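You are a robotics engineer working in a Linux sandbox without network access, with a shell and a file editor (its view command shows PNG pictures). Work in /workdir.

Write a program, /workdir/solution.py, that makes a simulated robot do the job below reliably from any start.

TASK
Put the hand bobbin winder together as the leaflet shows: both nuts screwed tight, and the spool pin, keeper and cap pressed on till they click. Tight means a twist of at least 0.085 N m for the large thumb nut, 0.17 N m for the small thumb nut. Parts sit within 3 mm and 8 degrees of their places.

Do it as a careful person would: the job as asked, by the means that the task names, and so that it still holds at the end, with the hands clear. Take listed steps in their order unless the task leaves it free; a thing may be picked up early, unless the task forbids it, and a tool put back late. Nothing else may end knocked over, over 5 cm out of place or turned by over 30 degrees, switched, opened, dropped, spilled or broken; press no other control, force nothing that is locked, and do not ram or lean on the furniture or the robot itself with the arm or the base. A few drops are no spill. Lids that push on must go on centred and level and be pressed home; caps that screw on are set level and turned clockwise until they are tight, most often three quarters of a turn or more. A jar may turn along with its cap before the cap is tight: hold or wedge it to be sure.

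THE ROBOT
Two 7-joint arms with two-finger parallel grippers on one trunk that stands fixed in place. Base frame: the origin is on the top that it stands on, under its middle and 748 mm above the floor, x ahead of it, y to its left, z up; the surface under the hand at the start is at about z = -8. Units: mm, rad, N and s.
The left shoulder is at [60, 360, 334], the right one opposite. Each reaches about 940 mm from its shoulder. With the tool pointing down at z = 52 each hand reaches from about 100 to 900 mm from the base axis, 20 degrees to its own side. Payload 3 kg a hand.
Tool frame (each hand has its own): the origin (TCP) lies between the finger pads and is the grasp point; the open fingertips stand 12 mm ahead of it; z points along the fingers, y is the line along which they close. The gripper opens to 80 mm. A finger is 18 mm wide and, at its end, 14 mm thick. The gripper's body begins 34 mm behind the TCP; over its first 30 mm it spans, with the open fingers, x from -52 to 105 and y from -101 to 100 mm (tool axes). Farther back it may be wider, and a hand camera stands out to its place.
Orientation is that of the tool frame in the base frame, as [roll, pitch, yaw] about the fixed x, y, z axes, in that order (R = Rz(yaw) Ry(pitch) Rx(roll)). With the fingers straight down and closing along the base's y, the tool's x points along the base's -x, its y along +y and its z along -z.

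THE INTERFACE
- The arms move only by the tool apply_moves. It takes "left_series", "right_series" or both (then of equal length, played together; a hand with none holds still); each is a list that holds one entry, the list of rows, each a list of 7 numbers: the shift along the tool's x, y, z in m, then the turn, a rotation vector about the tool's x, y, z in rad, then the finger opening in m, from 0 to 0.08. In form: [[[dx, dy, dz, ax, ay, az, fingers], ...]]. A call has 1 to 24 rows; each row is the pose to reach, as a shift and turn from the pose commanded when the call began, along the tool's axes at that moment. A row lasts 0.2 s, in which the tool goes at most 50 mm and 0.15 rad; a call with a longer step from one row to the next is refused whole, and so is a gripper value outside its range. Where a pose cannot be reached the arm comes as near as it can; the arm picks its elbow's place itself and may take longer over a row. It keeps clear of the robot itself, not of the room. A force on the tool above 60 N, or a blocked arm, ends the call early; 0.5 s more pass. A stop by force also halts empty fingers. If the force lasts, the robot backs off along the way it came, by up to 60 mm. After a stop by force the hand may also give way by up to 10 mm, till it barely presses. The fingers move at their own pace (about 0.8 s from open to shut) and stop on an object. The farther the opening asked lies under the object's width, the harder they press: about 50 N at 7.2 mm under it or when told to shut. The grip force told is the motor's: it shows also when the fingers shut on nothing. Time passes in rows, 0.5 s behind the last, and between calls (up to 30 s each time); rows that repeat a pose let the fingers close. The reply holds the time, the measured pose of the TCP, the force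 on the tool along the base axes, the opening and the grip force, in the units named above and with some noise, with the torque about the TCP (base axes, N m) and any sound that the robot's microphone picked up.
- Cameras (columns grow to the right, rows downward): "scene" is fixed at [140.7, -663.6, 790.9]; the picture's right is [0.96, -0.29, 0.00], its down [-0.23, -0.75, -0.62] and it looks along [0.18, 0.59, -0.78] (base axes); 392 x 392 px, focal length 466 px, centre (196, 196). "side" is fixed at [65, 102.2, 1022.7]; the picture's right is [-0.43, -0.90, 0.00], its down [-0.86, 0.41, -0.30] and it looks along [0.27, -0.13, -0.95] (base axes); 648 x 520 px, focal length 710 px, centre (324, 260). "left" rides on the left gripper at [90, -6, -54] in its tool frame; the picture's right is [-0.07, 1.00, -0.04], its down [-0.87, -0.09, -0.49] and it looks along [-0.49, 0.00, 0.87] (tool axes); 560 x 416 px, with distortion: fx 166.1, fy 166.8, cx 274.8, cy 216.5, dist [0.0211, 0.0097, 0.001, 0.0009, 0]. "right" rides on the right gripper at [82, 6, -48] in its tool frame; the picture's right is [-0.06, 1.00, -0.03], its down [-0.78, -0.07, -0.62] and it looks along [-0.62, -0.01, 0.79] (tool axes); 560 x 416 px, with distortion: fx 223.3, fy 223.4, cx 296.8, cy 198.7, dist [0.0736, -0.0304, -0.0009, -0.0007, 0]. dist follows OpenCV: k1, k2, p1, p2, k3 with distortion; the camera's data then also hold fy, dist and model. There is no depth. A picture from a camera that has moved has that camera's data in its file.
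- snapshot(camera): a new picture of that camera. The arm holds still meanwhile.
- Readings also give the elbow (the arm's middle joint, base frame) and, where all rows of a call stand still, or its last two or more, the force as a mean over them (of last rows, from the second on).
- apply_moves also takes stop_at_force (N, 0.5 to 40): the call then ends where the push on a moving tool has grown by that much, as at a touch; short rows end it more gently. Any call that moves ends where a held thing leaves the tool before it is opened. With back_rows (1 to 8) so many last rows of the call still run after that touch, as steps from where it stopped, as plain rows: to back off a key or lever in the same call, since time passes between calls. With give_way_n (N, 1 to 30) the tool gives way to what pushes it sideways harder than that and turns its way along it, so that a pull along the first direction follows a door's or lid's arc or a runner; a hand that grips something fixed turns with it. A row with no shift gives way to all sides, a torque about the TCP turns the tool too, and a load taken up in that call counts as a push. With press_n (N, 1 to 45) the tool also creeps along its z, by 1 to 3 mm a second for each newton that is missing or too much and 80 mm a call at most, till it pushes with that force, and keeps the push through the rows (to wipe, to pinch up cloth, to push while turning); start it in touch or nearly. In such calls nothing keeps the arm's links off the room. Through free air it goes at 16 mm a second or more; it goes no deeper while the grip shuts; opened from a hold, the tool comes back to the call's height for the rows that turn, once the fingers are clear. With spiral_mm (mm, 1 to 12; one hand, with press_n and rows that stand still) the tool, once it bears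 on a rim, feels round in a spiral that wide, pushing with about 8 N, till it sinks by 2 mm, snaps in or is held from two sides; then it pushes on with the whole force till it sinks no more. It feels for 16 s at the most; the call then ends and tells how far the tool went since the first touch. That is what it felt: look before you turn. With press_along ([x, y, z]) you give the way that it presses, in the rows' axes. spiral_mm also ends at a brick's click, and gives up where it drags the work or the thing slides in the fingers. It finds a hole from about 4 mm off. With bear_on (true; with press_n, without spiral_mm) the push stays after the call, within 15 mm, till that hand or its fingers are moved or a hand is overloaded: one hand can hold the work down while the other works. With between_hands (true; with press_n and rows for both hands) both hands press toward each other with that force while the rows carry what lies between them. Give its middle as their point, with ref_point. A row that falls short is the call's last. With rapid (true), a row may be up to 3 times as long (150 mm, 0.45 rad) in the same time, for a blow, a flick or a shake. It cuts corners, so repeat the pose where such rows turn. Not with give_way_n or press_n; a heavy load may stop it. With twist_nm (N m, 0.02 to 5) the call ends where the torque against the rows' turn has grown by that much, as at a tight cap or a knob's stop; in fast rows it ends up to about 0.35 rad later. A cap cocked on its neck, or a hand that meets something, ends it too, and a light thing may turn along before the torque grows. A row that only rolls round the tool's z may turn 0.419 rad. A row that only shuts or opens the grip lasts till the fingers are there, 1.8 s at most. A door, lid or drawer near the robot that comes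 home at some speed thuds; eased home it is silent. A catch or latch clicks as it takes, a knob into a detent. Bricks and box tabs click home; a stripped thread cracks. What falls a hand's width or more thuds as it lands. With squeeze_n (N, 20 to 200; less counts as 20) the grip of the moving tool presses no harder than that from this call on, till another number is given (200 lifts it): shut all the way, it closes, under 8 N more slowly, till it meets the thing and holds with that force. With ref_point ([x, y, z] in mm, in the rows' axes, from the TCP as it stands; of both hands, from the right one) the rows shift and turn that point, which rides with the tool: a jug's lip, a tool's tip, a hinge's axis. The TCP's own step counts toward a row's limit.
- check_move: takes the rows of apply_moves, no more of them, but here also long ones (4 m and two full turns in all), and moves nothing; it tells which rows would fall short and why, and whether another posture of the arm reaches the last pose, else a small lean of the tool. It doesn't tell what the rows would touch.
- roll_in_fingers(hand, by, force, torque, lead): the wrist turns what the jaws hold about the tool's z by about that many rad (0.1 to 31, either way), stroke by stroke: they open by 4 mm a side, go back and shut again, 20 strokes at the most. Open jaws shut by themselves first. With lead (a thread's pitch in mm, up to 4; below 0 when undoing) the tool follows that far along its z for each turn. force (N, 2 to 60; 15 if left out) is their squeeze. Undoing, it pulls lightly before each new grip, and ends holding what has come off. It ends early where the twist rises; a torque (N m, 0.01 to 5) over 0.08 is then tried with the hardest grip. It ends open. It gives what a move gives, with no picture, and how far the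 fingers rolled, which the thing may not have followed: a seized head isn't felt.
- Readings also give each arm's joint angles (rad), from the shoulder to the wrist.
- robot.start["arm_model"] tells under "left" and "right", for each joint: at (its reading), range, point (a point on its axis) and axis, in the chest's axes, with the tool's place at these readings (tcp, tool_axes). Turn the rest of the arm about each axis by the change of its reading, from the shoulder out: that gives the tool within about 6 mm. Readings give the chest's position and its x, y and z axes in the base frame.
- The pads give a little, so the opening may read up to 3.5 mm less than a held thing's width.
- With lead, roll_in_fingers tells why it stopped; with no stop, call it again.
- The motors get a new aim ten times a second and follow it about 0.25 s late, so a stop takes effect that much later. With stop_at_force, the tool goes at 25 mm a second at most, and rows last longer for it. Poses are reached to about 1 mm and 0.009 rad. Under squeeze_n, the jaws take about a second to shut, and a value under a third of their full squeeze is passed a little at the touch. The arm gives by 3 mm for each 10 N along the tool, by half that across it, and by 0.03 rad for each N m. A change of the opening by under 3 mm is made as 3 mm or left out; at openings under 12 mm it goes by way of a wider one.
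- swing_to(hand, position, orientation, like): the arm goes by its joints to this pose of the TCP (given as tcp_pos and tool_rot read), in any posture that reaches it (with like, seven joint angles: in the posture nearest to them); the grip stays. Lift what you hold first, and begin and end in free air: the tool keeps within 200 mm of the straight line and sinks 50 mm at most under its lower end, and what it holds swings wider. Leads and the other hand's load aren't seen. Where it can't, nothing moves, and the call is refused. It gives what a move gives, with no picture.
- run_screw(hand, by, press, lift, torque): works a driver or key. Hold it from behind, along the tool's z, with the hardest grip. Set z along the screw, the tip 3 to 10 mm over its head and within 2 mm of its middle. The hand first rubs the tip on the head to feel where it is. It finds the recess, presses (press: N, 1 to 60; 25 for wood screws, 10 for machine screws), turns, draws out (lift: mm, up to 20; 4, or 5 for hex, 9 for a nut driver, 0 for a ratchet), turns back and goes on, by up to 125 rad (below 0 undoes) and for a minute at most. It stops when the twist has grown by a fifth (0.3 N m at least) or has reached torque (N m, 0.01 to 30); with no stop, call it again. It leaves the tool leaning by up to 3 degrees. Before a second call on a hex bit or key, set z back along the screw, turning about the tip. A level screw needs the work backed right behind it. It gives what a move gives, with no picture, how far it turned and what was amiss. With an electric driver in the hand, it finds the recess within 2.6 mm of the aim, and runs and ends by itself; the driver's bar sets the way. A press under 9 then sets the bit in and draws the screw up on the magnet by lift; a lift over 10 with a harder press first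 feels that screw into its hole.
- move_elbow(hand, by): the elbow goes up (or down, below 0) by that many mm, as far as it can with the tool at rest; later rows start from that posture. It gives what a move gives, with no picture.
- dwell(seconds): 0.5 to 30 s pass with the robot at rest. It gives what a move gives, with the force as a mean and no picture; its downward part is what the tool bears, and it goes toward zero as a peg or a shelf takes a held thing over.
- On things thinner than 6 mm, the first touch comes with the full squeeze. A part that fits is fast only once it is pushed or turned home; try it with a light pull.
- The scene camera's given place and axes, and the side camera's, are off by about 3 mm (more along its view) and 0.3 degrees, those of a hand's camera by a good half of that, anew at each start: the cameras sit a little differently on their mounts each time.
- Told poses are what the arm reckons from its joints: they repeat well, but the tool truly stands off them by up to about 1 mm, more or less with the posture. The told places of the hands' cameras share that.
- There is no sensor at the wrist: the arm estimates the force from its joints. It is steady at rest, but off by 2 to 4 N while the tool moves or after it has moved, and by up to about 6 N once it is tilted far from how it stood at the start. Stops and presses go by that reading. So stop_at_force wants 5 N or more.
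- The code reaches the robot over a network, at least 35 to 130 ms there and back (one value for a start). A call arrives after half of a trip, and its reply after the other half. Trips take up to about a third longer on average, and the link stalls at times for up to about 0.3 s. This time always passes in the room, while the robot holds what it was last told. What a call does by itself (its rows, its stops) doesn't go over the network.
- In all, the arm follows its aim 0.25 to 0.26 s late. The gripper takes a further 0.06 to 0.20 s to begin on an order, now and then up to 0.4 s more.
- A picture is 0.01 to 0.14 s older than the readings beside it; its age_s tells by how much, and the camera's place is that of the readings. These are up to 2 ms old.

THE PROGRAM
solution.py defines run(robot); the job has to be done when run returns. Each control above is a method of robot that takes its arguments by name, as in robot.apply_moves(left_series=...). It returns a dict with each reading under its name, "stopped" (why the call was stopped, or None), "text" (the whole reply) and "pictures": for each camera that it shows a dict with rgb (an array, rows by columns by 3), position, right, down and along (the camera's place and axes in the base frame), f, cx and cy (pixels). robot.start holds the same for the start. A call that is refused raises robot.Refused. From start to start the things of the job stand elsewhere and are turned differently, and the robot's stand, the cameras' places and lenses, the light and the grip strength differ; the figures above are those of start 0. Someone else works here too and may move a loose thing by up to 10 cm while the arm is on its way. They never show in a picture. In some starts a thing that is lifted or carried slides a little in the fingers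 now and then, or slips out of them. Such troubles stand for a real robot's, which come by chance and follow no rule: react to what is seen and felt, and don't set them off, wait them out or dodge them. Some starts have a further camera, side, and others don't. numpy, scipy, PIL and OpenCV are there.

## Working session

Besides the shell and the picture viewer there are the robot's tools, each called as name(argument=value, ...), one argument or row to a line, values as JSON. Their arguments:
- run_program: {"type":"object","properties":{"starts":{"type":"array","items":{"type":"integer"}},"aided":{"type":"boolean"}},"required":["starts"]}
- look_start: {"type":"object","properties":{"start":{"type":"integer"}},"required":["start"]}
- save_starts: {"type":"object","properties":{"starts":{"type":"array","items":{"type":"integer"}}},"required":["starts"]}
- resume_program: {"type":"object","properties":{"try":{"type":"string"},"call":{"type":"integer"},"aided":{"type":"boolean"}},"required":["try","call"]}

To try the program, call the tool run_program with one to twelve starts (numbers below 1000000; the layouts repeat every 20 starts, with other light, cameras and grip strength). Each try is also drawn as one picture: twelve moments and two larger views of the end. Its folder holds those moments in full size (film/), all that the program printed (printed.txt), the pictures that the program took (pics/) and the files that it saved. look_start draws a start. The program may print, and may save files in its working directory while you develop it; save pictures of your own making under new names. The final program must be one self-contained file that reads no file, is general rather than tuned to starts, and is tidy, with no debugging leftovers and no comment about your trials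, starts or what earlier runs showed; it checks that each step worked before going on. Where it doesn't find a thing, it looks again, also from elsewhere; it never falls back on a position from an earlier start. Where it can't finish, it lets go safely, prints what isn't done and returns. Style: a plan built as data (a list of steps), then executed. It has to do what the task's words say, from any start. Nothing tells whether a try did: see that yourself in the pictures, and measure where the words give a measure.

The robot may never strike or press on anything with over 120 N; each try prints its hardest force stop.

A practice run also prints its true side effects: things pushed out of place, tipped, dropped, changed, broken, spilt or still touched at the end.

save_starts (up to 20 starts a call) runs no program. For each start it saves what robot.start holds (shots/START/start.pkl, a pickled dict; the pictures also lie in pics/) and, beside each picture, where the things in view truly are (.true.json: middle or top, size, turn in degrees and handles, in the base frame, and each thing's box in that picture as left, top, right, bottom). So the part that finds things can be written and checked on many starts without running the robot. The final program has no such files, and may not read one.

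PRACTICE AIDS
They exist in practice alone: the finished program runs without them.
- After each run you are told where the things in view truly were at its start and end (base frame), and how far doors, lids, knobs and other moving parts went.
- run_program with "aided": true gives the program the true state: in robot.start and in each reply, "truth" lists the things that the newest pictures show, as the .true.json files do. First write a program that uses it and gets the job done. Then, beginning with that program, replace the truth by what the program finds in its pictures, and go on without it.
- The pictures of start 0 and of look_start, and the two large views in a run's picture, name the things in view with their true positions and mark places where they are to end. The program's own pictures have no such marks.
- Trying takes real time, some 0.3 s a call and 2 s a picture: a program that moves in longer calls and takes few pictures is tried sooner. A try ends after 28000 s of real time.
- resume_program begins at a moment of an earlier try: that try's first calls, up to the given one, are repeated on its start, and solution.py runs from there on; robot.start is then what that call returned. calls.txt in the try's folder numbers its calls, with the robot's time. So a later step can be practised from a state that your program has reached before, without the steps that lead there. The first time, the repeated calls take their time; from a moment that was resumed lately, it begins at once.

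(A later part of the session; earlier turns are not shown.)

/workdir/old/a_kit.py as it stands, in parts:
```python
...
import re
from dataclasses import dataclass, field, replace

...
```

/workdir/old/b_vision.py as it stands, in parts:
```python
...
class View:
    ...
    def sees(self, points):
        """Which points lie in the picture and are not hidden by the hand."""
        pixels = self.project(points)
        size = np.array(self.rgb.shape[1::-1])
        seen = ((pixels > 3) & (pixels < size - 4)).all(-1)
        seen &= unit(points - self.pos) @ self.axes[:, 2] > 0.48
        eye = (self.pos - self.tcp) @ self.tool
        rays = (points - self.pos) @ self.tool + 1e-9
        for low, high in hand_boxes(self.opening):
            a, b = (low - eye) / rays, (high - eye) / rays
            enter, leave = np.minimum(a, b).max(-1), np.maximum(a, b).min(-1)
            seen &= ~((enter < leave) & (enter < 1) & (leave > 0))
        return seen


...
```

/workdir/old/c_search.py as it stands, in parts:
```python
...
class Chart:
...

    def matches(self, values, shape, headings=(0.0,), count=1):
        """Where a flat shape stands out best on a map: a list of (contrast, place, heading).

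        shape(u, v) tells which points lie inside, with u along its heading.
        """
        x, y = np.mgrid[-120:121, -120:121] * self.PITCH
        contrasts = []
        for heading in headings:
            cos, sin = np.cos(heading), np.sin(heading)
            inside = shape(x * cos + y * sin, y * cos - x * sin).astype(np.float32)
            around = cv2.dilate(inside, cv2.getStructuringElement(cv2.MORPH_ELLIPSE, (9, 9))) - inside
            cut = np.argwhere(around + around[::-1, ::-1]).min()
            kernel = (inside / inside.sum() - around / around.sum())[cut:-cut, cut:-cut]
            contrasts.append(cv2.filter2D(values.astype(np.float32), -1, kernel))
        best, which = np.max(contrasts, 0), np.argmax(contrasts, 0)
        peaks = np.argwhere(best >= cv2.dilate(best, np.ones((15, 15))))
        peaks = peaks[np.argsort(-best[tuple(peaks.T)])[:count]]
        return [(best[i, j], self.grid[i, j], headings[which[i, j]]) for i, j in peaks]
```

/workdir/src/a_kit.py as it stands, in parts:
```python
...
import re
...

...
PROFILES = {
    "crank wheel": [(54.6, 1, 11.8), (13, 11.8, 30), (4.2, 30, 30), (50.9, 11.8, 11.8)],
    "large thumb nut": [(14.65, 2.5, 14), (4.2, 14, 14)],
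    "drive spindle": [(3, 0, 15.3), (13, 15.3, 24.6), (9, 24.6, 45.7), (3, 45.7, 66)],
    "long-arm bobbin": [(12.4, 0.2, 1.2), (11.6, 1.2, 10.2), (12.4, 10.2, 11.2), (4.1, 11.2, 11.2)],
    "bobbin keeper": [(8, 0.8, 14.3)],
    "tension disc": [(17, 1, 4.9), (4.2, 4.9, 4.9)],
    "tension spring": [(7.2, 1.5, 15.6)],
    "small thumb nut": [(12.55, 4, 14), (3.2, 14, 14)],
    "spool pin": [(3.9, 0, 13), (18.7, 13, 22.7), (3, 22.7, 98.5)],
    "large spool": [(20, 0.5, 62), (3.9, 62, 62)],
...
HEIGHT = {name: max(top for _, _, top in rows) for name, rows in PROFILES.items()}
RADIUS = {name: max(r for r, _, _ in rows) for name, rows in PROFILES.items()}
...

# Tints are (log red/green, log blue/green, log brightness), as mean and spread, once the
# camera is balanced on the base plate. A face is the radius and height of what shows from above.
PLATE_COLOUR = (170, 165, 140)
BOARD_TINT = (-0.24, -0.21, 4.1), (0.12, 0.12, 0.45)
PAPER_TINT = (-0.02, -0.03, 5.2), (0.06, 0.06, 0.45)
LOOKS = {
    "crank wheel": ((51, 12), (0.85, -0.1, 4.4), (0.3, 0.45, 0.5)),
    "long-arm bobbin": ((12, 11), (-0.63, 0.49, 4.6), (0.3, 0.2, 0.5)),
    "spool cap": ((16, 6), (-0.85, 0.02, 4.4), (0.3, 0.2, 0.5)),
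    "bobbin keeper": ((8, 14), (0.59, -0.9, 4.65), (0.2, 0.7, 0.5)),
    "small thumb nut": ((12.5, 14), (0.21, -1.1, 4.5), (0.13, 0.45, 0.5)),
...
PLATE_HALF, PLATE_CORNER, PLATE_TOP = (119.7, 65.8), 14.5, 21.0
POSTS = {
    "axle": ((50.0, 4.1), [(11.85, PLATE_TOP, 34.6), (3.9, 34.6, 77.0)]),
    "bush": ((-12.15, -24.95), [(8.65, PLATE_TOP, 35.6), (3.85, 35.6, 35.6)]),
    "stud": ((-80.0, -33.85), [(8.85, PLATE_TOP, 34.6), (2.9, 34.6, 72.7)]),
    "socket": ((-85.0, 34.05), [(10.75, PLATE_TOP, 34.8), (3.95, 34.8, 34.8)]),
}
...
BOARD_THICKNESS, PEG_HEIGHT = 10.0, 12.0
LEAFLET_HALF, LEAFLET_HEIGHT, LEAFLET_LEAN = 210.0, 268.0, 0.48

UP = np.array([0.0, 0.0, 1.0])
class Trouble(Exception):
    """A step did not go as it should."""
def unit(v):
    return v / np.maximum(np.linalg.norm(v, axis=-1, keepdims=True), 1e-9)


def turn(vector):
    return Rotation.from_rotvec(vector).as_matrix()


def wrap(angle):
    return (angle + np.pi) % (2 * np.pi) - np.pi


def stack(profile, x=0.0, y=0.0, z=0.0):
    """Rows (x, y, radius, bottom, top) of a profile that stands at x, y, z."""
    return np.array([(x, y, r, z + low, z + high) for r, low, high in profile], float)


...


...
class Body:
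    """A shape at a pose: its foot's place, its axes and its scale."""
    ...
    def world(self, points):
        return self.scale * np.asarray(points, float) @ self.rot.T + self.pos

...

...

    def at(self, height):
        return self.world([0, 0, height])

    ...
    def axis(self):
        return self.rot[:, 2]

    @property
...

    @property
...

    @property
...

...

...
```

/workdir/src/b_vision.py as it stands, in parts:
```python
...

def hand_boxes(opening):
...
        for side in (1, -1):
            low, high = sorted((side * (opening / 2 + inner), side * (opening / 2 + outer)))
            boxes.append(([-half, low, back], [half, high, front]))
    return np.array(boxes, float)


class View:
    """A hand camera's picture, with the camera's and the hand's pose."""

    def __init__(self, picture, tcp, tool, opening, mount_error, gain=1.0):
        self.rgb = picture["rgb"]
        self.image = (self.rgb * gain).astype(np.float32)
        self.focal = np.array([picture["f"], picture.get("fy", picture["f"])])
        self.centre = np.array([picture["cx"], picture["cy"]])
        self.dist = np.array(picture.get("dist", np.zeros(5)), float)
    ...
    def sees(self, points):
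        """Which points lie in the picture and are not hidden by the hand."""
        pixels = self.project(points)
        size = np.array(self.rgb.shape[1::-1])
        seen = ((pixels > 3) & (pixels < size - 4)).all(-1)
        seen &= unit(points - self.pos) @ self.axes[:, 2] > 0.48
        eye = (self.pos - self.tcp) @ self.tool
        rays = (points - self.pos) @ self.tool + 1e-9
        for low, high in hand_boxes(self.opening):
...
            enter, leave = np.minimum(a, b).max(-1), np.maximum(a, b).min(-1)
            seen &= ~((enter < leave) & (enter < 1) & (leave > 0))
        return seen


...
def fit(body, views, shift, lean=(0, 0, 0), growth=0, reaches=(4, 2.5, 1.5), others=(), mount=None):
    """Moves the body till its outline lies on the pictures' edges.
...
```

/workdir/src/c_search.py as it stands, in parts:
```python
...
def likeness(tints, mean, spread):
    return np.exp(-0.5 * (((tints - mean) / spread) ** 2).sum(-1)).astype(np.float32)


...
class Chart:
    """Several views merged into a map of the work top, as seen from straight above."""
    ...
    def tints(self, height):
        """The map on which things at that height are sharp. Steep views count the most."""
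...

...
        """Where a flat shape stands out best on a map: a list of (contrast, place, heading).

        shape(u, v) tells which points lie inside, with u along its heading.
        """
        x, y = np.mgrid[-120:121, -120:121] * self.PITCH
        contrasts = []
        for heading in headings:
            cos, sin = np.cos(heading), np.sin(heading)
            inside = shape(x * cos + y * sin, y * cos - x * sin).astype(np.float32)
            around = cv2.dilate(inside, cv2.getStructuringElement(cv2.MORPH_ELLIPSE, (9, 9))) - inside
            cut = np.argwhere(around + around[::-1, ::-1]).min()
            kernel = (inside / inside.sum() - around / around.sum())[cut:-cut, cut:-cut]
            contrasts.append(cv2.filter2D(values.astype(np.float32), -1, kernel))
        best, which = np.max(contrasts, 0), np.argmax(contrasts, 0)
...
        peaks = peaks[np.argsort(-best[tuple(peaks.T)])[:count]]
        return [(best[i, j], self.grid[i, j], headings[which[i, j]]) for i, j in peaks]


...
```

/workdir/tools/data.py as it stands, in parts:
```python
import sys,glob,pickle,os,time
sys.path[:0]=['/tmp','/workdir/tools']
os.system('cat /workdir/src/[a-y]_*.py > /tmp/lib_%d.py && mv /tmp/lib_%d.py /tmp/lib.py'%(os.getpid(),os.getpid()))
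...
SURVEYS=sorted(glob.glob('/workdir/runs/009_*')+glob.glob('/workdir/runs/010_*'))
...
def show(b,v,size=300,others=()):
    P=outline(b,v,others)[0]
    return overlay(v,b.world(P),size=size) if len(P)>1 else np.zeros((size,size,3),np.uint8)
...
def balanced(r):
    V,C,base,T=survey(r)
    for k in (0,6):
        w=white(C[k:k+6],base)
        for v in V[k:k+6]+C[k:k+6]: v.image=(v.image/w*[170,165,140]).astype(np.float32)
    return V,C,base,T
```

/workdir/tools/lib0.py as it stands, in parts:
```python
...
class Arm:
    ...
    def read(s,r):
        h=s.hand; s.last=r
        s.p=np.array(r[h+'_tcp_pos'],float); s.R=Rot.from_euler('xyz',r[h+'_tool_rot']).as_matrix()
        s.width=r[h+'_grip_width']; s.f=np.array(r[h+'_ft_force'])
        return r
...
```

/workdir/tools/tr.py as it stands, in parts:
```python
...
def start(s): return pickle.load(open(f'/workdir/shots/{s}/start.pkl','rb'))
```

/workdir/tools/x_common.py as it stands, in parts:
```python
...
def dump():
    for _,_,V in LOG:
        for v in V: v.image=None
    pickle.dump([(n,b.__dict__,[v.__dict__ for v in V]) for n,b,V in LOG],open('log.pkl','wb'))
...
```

```bash
cd /workdir && mkdir -p old && cp src/*.py old/ && python3 - <<'E'
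p='src/b_vision.py'; s=open(p).read()
a=s.index('def hand_boxes'); b=s.index('class View')
s=s[:a]+'''def hand_boxes(opening):
    """Boxes (low corner, high corner) round the palm and the fingers, in the tool frame."""
    boxes = [([-33, -102, -110], [33, 102, -34])]
    for half, inner, outer, back, front in ((9, 0, 15, -6, 12), (10.5, 3, 22, -20, -6), (11.5, 8, 29, -34, -20)):
        for side in (1, -1):
            low, high = sorted((side * (opening / 2 + inner), side * (opening / 2 + outer)))
            boxes.append(([-half, low, back], [half, high, front]))
    return np.array(boxes, float)


'''+s[b:]
s=s.replace("a, b = (low - eye) / rays, (high - eye) / rays","a, b = (low - 1.3 - eye) / rays, (high + 1.3 - eye) / rays")
open(p,'w').write(s)

p='src/a_kit.py'; s=open(p).read()
s=s.replace('''@dataclass
class Body:''','''def outer_radius(name, low, high):
    """A part's largest radius between two heights."""
    return max(r for r, bottom, top in PROFILES[name] if bottom < high and top > low)


@dataclass(eq=False)
class Body:''')
s=s.replace('''        return self.rot[:, 2]
''','''        return self.rot[:, 2]

    @property
    def middle(self):
        return self.at(HEIGHT[self.name] / 2)

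    @property
    def top(self):
        return self.at(HEIGHT[self.name])

    @property
    def lying(self):
        return self.axis[2] < 0.7

    def moved(self, pos, rot):
        """The body, given in a frame at that pose, in the frame's parent."""
        return replace(self, pos=pos + rot @ self.pos, rot=rot @ self.rot)

    def seen_from(self, pos, rot):
        return self.moved(-pos @ rot, rot.T)

''')
s=s.replace('''BOARD_THICKNESS, PEG_HEIGHT = 10.0, 12.0
''','''CRANK_ARM, CRANK_RADIUS, CRANK_TOP = 43.0, 6.5, 37.0
BOARD_THICKNESS, PEG_HEIGHT = 10.0, 12.0
''')
s=s.replace('''
# Tints are''','''# How far the axis of a part that can lie on its side then dips toward its top.
DIP = {"spool pin": 0.205, "drive spindle": 0.19, "large spool": 0.0, "bobbin keeper": 0.0,
       "tension spring": 0.0, "spool cap": 0.47}

# Tints are''')
s=s.replace("from dataclasses import dataclass, field, replace","from dataclasses import dataclass, replace")
open(p,'w').write(s)

p='src/c_search.py'; s=open(p).read()
s=s.replace("def matches(self, values, shape, headings=(0.0,), count=1):","def matches(self, values, shape, headings=(0.0,), count=1, allowed=True):")
s=s.replace("peaks = np.argwhere(best >= cv2.dilate(best, np.ones((15, 15))))","peaks = np.argwhere((best >= cv2.dilate(best, np.ones((13, 13)))) & allowed)")
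s+='''def find_base(views):
    """The base, as the bright plate whose rim and posts fit best; None if it isn't in view."""
    chart = Chart(views, (130, -400), (620, 400))
    brightness = chart.tints(PLATE_TOP)[..., 2]
    brightness[brightness < 1] = np.median(brightness[brightness >= 1])
    rows = np.vstack([stack(profile, *place) for place, profile in POSTS.values()])
    spots = chart.matches(brightness, lambda u, v: (abs(u) < PLATE_HALF[0]) & (abs(v) < PLATE_HALF[1]),
                          np.arange(0, np.pi, 0.07), count=2)
    fits = [fit(Body("base", [*place, 0], turn([0, 0, heading + flip]), 0.97, rows), views,
                (8, 8, 12), (0, 0, 0.1), 4, (10, 6, 4, 2.5, 1.5))
            for _, place, heading in spots for flip in (0, np.pi)]
    base, share = max(fits, key=lambda result: result[1])
    return base if share > 0.5 else None


'''
open(p,'w').write(s)
E
cat > src/d_scene.py <<'E'
# --------------------------------------------------------------------------- the work place

def skin(body, spacing=5.0):
    """Points on the tops and sides of a body's cylinders."""
    points = []
    for x, y, r, low, high in body.rows[body.rows[:, 4] > body.rows[:, 3]]:
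        rings = [(r, z) for z in np.arange(high, low, -2 * spacing)]
        for radius, z in rings + [(inner, high) for inner in np.arange(r - 2 * spacing, 0, -2 * spacing)]:
            angle = np.linspace(0, 2 * np.pi, int(2 * np.pi * radius / spacing) + 4, endpoint=False)
            points.append(np.c_[x + radius * np.cos(angle), y + radius * np.sin(angle), np.full_like(angle, z)])
    return body.world(np.vstack(points))


def lattice(*axes):
    return np.stack(np.meshgrid(*axes, indexing="ij"), -1).reshape(-1, len(axes))


def crank(angles):
    """Rows for the wheel's handle at these angles."""
    return np.array([(CRANK_ARM * np.cos(a), CRANK_ARM * np.sin(a), CRANK_RADIUS, 12, CRANK_TOP) for a in angles])


class Scene:
    """What is known of the board, the leaflet, the base and the things round it."""
    ROBOT = Body("robot", np.zeros(3), np.eye(3), 1.0,
                 np.array([(60, 360, 95, 0, 330), (60, -360, 95, 0, 330), (0, 0, 90, 0, 330)], float))

    def __init__(self, base, views):
        self.base, self.level, self.scale = base, base.pos[2], base.scale
        self.loose, self.mounted = [], []
        chart = Chart(views)
        green = likeness(chart.tints(self.level), *BOARD_TINT) > 0.3
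        green = cv2.morphologyEx(green.astype(np.uint8), cv2.MORPH_OPEN, np.ones((5, 5)))
        rims = cv2.findContours(green, cv2.RETR_EXTERNAL, cv2.CHAIN_APPROX_NONE)[0]
        if not rims:
            raise Trouble("the board was not found")
        rim = max(rims, key=cv2.contourArea)[:, 0]
        middle, size, degrees = cv2.minAreaRect(chart.grid[rim[:, 1], rim[:, 0]].astype(np.float32))
        self.board = Body("board", [*middle, self.level], turn([0, 0, np.radians(degrees)]), 1.0, ())
        self.board_half = np.array(size) / 2 + 4.5
        self.leaflet = self.find_leaflet(chart)

    def find_leaflet(self, chart):
        """A frame at the middle of the leaflet's lower edge, with y away from the robot."""
        table = self.level - BOARD_THICKNESS
        paper = cv2.morphologyEx(likeness(chart.tints(table + 5), *PAPER_TINT), cv2.MORPH_CLOSE, np.ones((5, 5)))
        strips = chart.matches(paper, lambda u, v: (abs(u) < LEAFLET_HALF) & (abs(v) < 12),
                               np.arange(-0.3, 0.31, 0.02) - np.pi / 2, 3, ~self.on_board(chart.grid))
        _, place, heading = min((strip for strip in strips if strip[0] >= 0.75 * strips[0][0]),
                                key=lambda strip: np.linalg.norm(strip[1] - self.board.pos[:2]))
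        rot = turn([0, 0, heading])
        return Body("leaflet", [*place, table] - 12 * rot[:, 1], rot, 1.0, ())

    def on_board(self, places):
        return (abs(self.board.flat(places)) < self.board_half).all(-1)

    def ground(self, places):
        return self.level - BOARD_THICKNESS * self.scale * ~self.on_board(places)

    def seat(self, step):
        """The step's part as it sits when it is home."""
        return Body(step.part, self.base.world([*POSTS[step.post][0], step.seat]), np.eye(3), self.scale)

    def assembly(self, without=None):
        return [self.seat(step) for step in self.mounted if step is not without]

    def vacant(self, places, others):
        """Which places are not taken by the base, the leaflet or the other things."""
        behind = self.leaflet.flat(places)
        free = (abs(self.base.flat(places)) > PLATE_HALF).any(-1)
        free &= (abs(behind[..., 0]) > LEAFLET_HALF + 0.25 * behind[..., 1]) | (behind[..., 1] < 0)
        for other in others:
            for _, _, r, low, high in other.rows[:len(PROFILES[other.name])]:
                for z in np.arange(low, high, 8) if other.lying else [low]:
                    free &= np.linalg.norm(places - other.at(z)[:2], axis=-1) > r + 6
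        return free

    def guesses(self, name, chart, allowed, lying):
        """Poses at which the map shows the thing's colour and shape, each with its contrast."""
        (radius, face), *look = LOOKS[name]
        scale, ground, half = self.scale, self.ground(chart.grid), HEIGHT[name] / 2
        if not lying:
            for stand in (0, PEG_HEIGHT) if name == "tension disc" else (0,):
                values = likeness(chart.tints(ground + (stand + face) * scale), *look)
                for contrast, place, _ in chart.matches(values, lambda u, v: np.hypot(u, v) < radius * scale,
                                                        count=3, allowed=allowed):
                    for level in set(self.ground(place + lattice((-3, 3), (-3, 3)))):
                        yield contrast, Body(name, [*place, level + stand * scale], np.eye(3), scale)
            return

        def side(u, v):
            return np.any([(abs(v) < r * scale) & (abs(u / scale + half - (low + high) / 2) < (high - low) / 2)
                           for r, low, high in PROFILES[name]], 0)

        dip = DIP[name]
        rise = scale * max(r * np.cos(dip) + (high - half) * np.sin(dip) for r, _, high in PROFILES[name])
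        values = likeness(chart.tints(ground + rise), *look)
        for contrast, place, heading in chart.matches(values, side, np.arange(0, 2 * np.pi, 0.13), 3, allowed):
            for flip in (0, np.pi):
                rot = turn([0, 0, heading + flip]) @ turn([0, np.pi / 2 + dip, 0])
                middle = np.array([*place, self.ground(place) + rise])
                yield contrast, Body(name, middle - half * scale * rot[:, 2], rot, scale)

    def measure(self, body, views, others):
        """Fits a loose thing to the nearest views that show it."""
        views = sorted((view for view in views if view.sees(np.array([body.middle, body.top])).any()),
                       key=lambda view: np.linalg.norm(view.pos - body.middle))[:4]
        if body.lying:
            return fit(body, views, (3, 3, 5), (0.1, 0.1, 0.1), reaches=(7, 5, 3, 2, 1.5), others=others)
        rise = 4 if body.name in ("drive spindle", "spool pin") else 1
        return fit(body, views, (3, 3, rise), others=others)

    def find(self, name, chart, others):
        """The thing of that name which the chart shows apart from the others, or None."""
        allowed = self.vacant(chart.grid, others)
        best, merit = None, 0.14
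        for lying in (False, True) if name in DIP else (False,):
            for contrast, guess in self.guesses(name, chart, allowed, lying):
                if contrast > merit:
                    body, share = self.measure(guess, chart.views, others)
                    if share > 0.45 and contrast * share > merit:
                        best, merit = body, contrast * share
        if best and name == "crank wheel":
            handles = crank(np.arange(0, 2 * np.pi, 0.07))
            cells = np.round((best.world(handles[:, [0, 1, 4]])[:, :2] - chart.grid[0, 0]) / chart.PITCH)
            cells = np.clip(cells.astype(int), 0, np.array(allowed.shape) - 1)
            red = cv2.blur(chart.tints(best.at(CRANK_TOP - 20)[2]) @ (1, 0, 1), (4, 4))
            best.rows = np.vstack([best.rows, handles[red[tuple(cells.T)].argmin()]])
        return best

    def take_stock(self, views, names):
        """Finds these things anew in views of the whole work top."""
        chart, self.loose = Chart(views), []
        for name in sorted(names, key=list(LOOKS).index):
            body = self.find(name, chart, self.loose)
            if body:
                self.loose.append(body)

    def follow(self, body, views, reach):
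        """Finds a known thing again near its last place. Returns it, or None if it is gone."""
        others = [other for other in self.loose if other is not body]
        reach += max(RADIUS[body.name], HEIGHT[body.name] / 2)
        found = self.find(body.name, Chart(views, body.middle[:2] - reach, body.middle[:2] + reach), others)
        if found:
            self.loose = others + [found]
        return found

    def obstacles(self, without=None, post=None):
        """Points on all that a hand could hit, but for one loose thing or what is on one post."""
        bodies = [body for body in self.loose if body is not without]
        bodies += [replace(self.base, rows=stack(profile, *place))
                   for name, (place, profile) in POSTS.items() if name != post]
        for step in self.mounted:
            if step.post != post:
                bodies.append(self.seat(step))
                if step.part == "crank wheel":
                    bodies.append(replace(bodies[-1], rows=crank(np.arange(0, 2 * np.pi, 0.26))))
        plate = lattice(*[np.linspace(-half, half, int(half / 5)) for half in PLATE_HALF], [PLATE_TOP])
        sheet = lattice(np.linspace(-LEAFLET_HALF, LEAFLET_HALF, 29), np.arange(0, 200, 14.0),
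                        np.linspace(0, LEAFLET_HEIGHT, 21))
        sheet = sheet[(sheet[:, 1] == 0) | (abs(sheet[:, 0]) == LEAFLET_HALF)]
        sheet[:, 1] += sheet[:, 2] * np.tan(LEAFLET_LEAN)
        return np.vstack([*map(skin, bodies), skin(self.ROBOT, 15), self.base.world(plate),
                          self.leaflet.world(sheet[sheet[:, 1] < 200])])


E
rm src/d_hand.py
python3 - <<'E'
p='/workdir/src/a_kit.py'; s=open(p).read()
s=s.replace('''    def at(self, height):''','''    def flat(self, places):
        """Places on the work top in the frame of an upright body."""
        return (places[..., :2] - self.pos[:2]) @ self.rot[:2, :2] / self.scale

    def at(self, height):''')
open(p,'w').write(s)
E
cat > src/e_hand.py <<'E'
# --------------------------------------------------------------------------- the arms

FINGERS_DOWN = np.diag([-1.0, 1.0, -1.0])
WIDE_OPEN = 80.0
# The gripper's back, the camera and the wrist, as boxes in the tool frame.
HAND_FITTINGS = np.array([([-52, -45, -110], [-33, 45, -34]), ([33, -38, -110], [114, 38, -32]),
                          ([-58, -58, -270], [58, 58, -110])], float)


def tool_axes(attitude):
    """An attitude is (yaw, tilt, roll). At yaw 0 the camera is on the robot's side; a tilt swings
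    the fingers away from the camera, a roll swings them sideways."""
    yaw, tilt, roll = attitude
    return Rotation.from_euler("ZXY", [yaw, roll, -tilt]).as_matrix() @ FINGERS_DOWN


def clearance(points, pos, rot, boxes):
    """The least distance from the points to boxes that ride with the tool, up to 40 mm."""
    local = (points - pos) @ rot
    local = local[((local > boxes[:, 0].min(0) - 40) & (local < boxes[:, 1].max(0) + 40)).all(1), None]
    outside = np.maximum(np.maximum(boxes[:, 0] - local, local - boxes[:, 1]), 0)
    return np.sqrt((outside ** 2).sum(-1).min(initial=1600))


class ArmModel:
    """The arm's kinematics, to choose postures and to tell what it reaches."""
    MARGIN = np.array([0.15, 0.1, 0.15, 0.06, 0.15, 0.12, 0.12])

    def __init__(self, start, side):
        model = start["arm_model"][side]
        origin, axes = np.array(start["chest position"]), np.array(start["chest axes"])
        self.sign = 1 if side == "left" else -1
        self.points, self.axes = np.array(model["point"]) @ axes + origin, np.array(model["axis"]) @ axes
        self.tcp, self.tool = np.array(model["tcp"]) @ axes + origin, (np.array(model["tool_axes"]) @ axes).T
        self.rest, self.shoulder = np.array(model["at"]), self.points[0, :2]
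        self.low, self.high = np.array(model["range"]).T + [self.MARGIN, -self.MARGIN]
        self.low[3] = 0.95

    def bearing(self, pos):
        return np.arctan2(pos[1] - self.shoulder[1], pos[0] - self.shoulder[0])

    def easy_yaw(self, pos):
        """The yaw at which the last joint stands in the middle of its range."""
        return self.bearing(pos) + self.sign * (self.low[6] + self.high[6]) / 2

    def forward(self, joints):
        """The tool's place and axes, and the Jacobian."""
        rot, shift, points, axes = np.eye(3), np.zeros(3), [], []
        for point, axis, step in zip(self.points, self.axes, turn(self.axes * (joints - self.rest)[:, None])):
            points.append(rot @ point + shift)
            axes.append(rot @ axis)
            shift, rot = shift + rot @ (point - step @ point), rot @ step
        pos = rot @ self.tcp + shift
        return pos, rot @ self.tool, np.c_[np.cross(axes, pos - np.array(points)) / 400, axes].T

    def posture(self, pos, attitude):
        """Joint angles, with the elbow up, that reach a pose; None if there are none."""
        bearing = self.bearing(pos)
        joints = np.array([-self.sign * bearing, 0.3, 0, 2.2, 0, 0.65, self.sign * (attitude[0] - bearing)])
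        goal = tool_axes(attitude)
        for _ in range(20):
            here, rot, jacobian = self.forward(joints)
            error = np.r_[(pos - here) / 400, Rotation.from_matrix(goal @ rot.T).as_rotvec()]
            if np.linalg.norm(error) < 2e-3:
                return joints if (joints > self.low).all() and (joints < self.high).all() else None
            jacobian[:, 2] = 0
            step = jacobian.T @ np.linalg.solve(jacobian @ jacobian.T + 1e-3 * np.eye(6), error)
            joints += step * min(1, 0.6 / abs(step).max())
        return None

    def reaches(self, pos, attitude):
        return self.posture(pos, attitude) is not None


class Hand:
    """One arm with its gripper and camera. It keeps track of the commanded pose, its aim."""

    def __init__(self, robot, side):
        self.robot, self.side = robot, side
        self.arm = ArmModel(robot.start, side)
        self.mount_error, self.gain = np.zeros(6), np.ones(3)
        self.held = None
        self.clicked = False
        self.note(robot.start)
        self.opening = min(self.width, WIDE_OPEN)
        self.attitude = np.array([self.arm.bearing(self.pos) + self.arm.sign * self.joints[6], 0, 0])
        self.resync()

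    def note(self, reply):
        self.time = reply["time"]
        self.pos = np.array(reply[self.side + "_tcp_pos"], float)
        self.rot = Rotation.from_euler("xyz", reply[self.side + "_tool_rot"]).as_matrix()
        self.width = reply[self.side + "_grip_width"]
        self.joints = np.array(reply[self.side + "_joint angles"])
        self.clicked |= bool(re.search("heard:.*(snap|click)", reply["text"]))
        return reply

    def resync(self):
        """Takes the measured pose for the aim, after a call that chose its own way."""
        self.aim, self.aim_rot = self.pos.copy(), self.rot.copy()
        yaw, roll, tilt = Rotation.from_matrix(self.rot @ FINGERS_DOWN).as_euler("ZXY")
        near = self.arm.bearing(self.pos) + self.arm.sign * self.joints[6]
        self.attitude = np.array([near + wrap(yaw - near), -tilt, roll])

    @property
    def load(self):
        """The held part, in the base frame."""
        return self.held.moved(self.pos, self.rot)

    def boxes(self, opening=None):
        """Boxes round the hand at that opening, or else as it is now and with its load."""
        if opening is not None:
            return np.vstack([hand_boxes(opening), HAND_FITTINGS])
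        if self.held is None:
            return self.boxes(self.opening)
        points = np.vstack([skin(self.held), self.held.pos])
        return np.vstack([self.boxes(self.width), [(points.min(0), points.max(0))]])

    def play(self, poses, **options):
        """Goes through poses (place, axes), one a row."""
        while poses:
            part, poses = poses[:24], poses[24:]
            rows = [[*((pos - self.aim) @ self.aim_rot / 1000),
                     *Rotation.from_matrix(self.aim_rot.T @ rot).as_rotvec(), self.opening / 1000]
                    for pos, rot in part]
            series = {self.side + "_series": [np.array(rows).tolist()]}
            reply = self.note(self.robot.apply_moves(**series, **options))
            self.aim, self.aim_rot = part[-1]
            if reply["stopped"] or "press_n" in options or np.linalg.norm(self.aim - self.pos) > 20:
                self.resync()
                break
        return reply

    def line(self, start, end, step=35.0):
        """Poses (place, attitude) from one to another, a row apart, that keep off the shoulder."""
        (a, a_turn), (b, b_turn) = start, end
        count = int(np.ceil(max(np.linalg.norm(b - a) / step, np.linalg.norm(b_turn - a_turn) / 0.11, 1)))
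        nearest = min(330, *(np.linalg.norm(p[:2] - self.arm.shoulder) for p in (a, b)))
        for t in np.linspace(0, 1, count + 1)[1:]:
            pos = a + t * (b - a)
            out = pos[:2] - self.arm.shoulder
            pos[:2] += unit(out) * max(nearest - np.linalg.norm(out), 0)
            yield pos, a_turn + t * (b_turn - a_turn)

    def move(self, pos, attitude=None, step=35.0, rest=0, **options):
        """Goes to a pose by step mm a row and stays there for rest rows."""
        goal = np.array(pos, float), self.attitude if attitude is None else np.array(attitude, float)
        poses = [(p, tool_axes(a)) for p, a in self.line((self.aim, self.attitude), goal, step)]
        self.attitude = goal[1]
        return self.play(poses + poses[-1:] * rest, **options)

    def settle(self, place, point=np.zeros(3), tolerance=0.25):
        """Brings a point of the tool to a place. The joints stick, so each try comes in afresh."""
        goal, back = place - tool_axes(self.attitude) @ point, UP if self.attitude[1] < 0.7 else -self.rot[:, 2]
        for gain in (1, 0.6, 0.6, 0.5, 0.5, 0.4, 0.4):
            self.play([(goal + back * height, tool_axes(self.attitude)) for height in (6, 6, 4, 2, 0, 0)])
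            error = place - self.pos - self.rot @ point
            if np.linalg.norm(error * (1, 1, 0.4)) < tolerance:
                return
            goal = goal + gain * np.clip(error, -4, 4)

    def straighten_elbow(self):
        """In free air: puts the elbow back up if it has wandered, and the aim on the tool."""
        like = self.arm.posture(self.aim, self.attitude)
        if like is not None and (abs(like - self.joints).max() > 0.35 or np.linalg.norm(self.aim - self.pos) > 3):
            self.note(self.robot.swing_to(
                hand=self.side, position=self.aim.tolist(), like=like.tolist(),
                orientation=Rotation.from_matrix(tool_axes(self.attitude)).as_euler("xyz").tolist()))
            self.resync()

    def grip(self, opening, **options):
        self.opening = float(np.clip(opening, 0, WIDE_OPEN))
        return self.play([(self.aim, self.aim_rot)] * 3, **options)

    def let_go(self, opening):
        self.held = None
        self.grip(opening)

    def press(self, force, shift=np.zeros(3), rows=6, **options):
        """Pushes straight down with that force."""
        return self.play([(self.aim + shift, self.aim_rot)] * rows, press_n=force,
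                         press_along=(-self.aim_rot[2]).tolist(), **options)

    def roll(self, angle, torque, lead):
        """Turns what lies between the fingers. Tells whether the twist rose to the torque."""
        reply = self.note(self.robot.roll_in_fingers(hand=self.side, by=angle, force=15, torque=torque, lead=lead))
        self.opening = self.width
        self.resync()
        return "rose to the torque" in reply["text"]

    def look(self):
        picture = self.robot.snapshot(camera=self.side)["pictures"][self.side]
        return View(picture, self.pos, self.rot, self.width, self.mount_error, self.gain)


E
cat > /tmp/t.py <<'E'
import sys; sys.path[:0]=['/workdir/tools']
from data import *
from multiprocessing import Pool
cv2.setNumThreads(1)
def one(r):
    V,C,base,T=balanced(r); t0=time.time()
    sc=Scene(base,V); sc.take_stock(V,list(LOOKS)+['holder','tension disc']); t1=time.time()-t0
    o=r[-2:]+' %.0fs n=%d '%(t1,len(sc.loose))
    for b in sc.loose:
        if b.name!='holder': o+='%.0f%s '%(min(np.linalg.norm(b.middle[:2]-t['centre'][:2]) for t in T if t['name']==b.name),'L'*bool(b.lying))
    w=sc.loose[0]; pin=[b for b in sc.loose if b.name=='spool pin'][0]
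    near=lambda b:min([v for v in V if v.sees(b.middle[None])[0]],key=lambda v:np.linalg.norm(v.pos-b.middle))
    ims=[show(w,near(w),200),show(pin,near(pin),200)]
    ch=Chart(V); o+=' false: '+str([(n,f.middle.round().tolist(),bool(f.lying)) for n in LOOKS if (f:=sc.find(n,ch,sc.loose))])
    return o,ims,sc
with Pool(2) as P: R=P.map(one,SURVEYS)
print('\n'.join(r[0] for r in R)); sheet([r[1][k] for k in (0,1) for r in R],9)
pickle.dump([r[2] for r in R],open('/workdir/v/scenes.pkl','wb'))
E
export OMP_NUM_THREADS=1 OPENBLAS_NUM_THREADS=1; timeout 570 python3 /tmp/t.py
```

```text
21 21s n=14 0 1 1 1 1 1 1 1 1 1L 0 1  false: [('tension spring', [151.0, 268.0, -1.0], True)]
22 19s n=14 0 2 1 1 1 1 1 2 1 1L 1 1  false: [('tension spring', [151.0, -268.0, -1.0], True)]
23 20s n=14 1 1 1 1 1 0 0 1 1 1L 1 1  false: [('drive spindle', [671.0, -384.0, 13.0], True), ('tension spring', [663.0, -287.0, 8.0], False)]
25 22s n=14 0 1 0 0 1 0 0 1 1 1L 0 0  false: [('tension spring', [153.0, -269.0, 1.0], True)]
26 19s n=14 0 1 0 1 1 1 0 1 0 1L 1 1  false: [('tension spring', [150.0, -443.0, -4.0], True)]
27 18s n=14 1 1 1 1 0 1 0 1 1 1L 1 0  false: [('tension spring', [150.0, 266.0, -3.0], True)]
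28 17s n=14 1 1 0 1 1 1 1 1 0 1L 0 1  false: [('tension spring', [152.0, -268.0, -3.0], True)]
29 23s n=14 1 1 0 0 0 0 1 0 0 1L 0 1  false: [('large spool', [667.0, 279.0, 7.0], True), ('tension spring', [149.0, 445.0, -3.0], True)]
30 22s n=14 1 1 1 1 0 1 1 0 0 1L 1 0  false: [('tension spring', [148.0, -444.0, -5.0], True)]
31 16s n=14 0 0 0 0 0 0 1 0 1 1L 1 0  false: [('tension spring', [152.0, -444.0, -3.0], True)]
32 16s n=14 1 0 0 1 1 1 1 1 1 1L 2 1  false: [('tension spring', [153.0, -267.0, 4.0], True)]
33 16s n=14 0 0 0 1 1 0 0 1 0 0L 0 0  false: [('tension spring', [153.0, 268.0, -1.0], True)]
34 16s n=14 1 1 0 1 1 1 1 1 1 2L 0 1  false: [('tension spring', [151.0, 443.0, -4.0], True)]
35 23s n=14 0 1 1 0 1 0 1 0 0 0L 1 0  false: [('large spool', [647.0, -91.0, 16.0], True)]
36 16s n=14 0 1 1 1 0 1 1 1 0 0L 1 2  false: [('large spool', [654.0, 336.0, 10.0], True), ('drive spindle', [662.0, 322.0, 1.0], True), ('tension spring', [150.0, 270.0, -6.0], True)]
37 18s n=14 1 1 1 0 1 1 1 1 1 1L 1 1  false: [('tension spring', [149.0, 442.0, -4.0], True)]
38 13s n=14 0 0 1 1 0 0 0 1 1 0L 1 0  false: [('tension spring', [151.0, -269.0, -1.0], True)]
39 19s n=14 0 1 1 1 0 1 0 0 0 0L 1 1  false: [('tension spring', [152.0, 268.0, -1.0], True)]
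```

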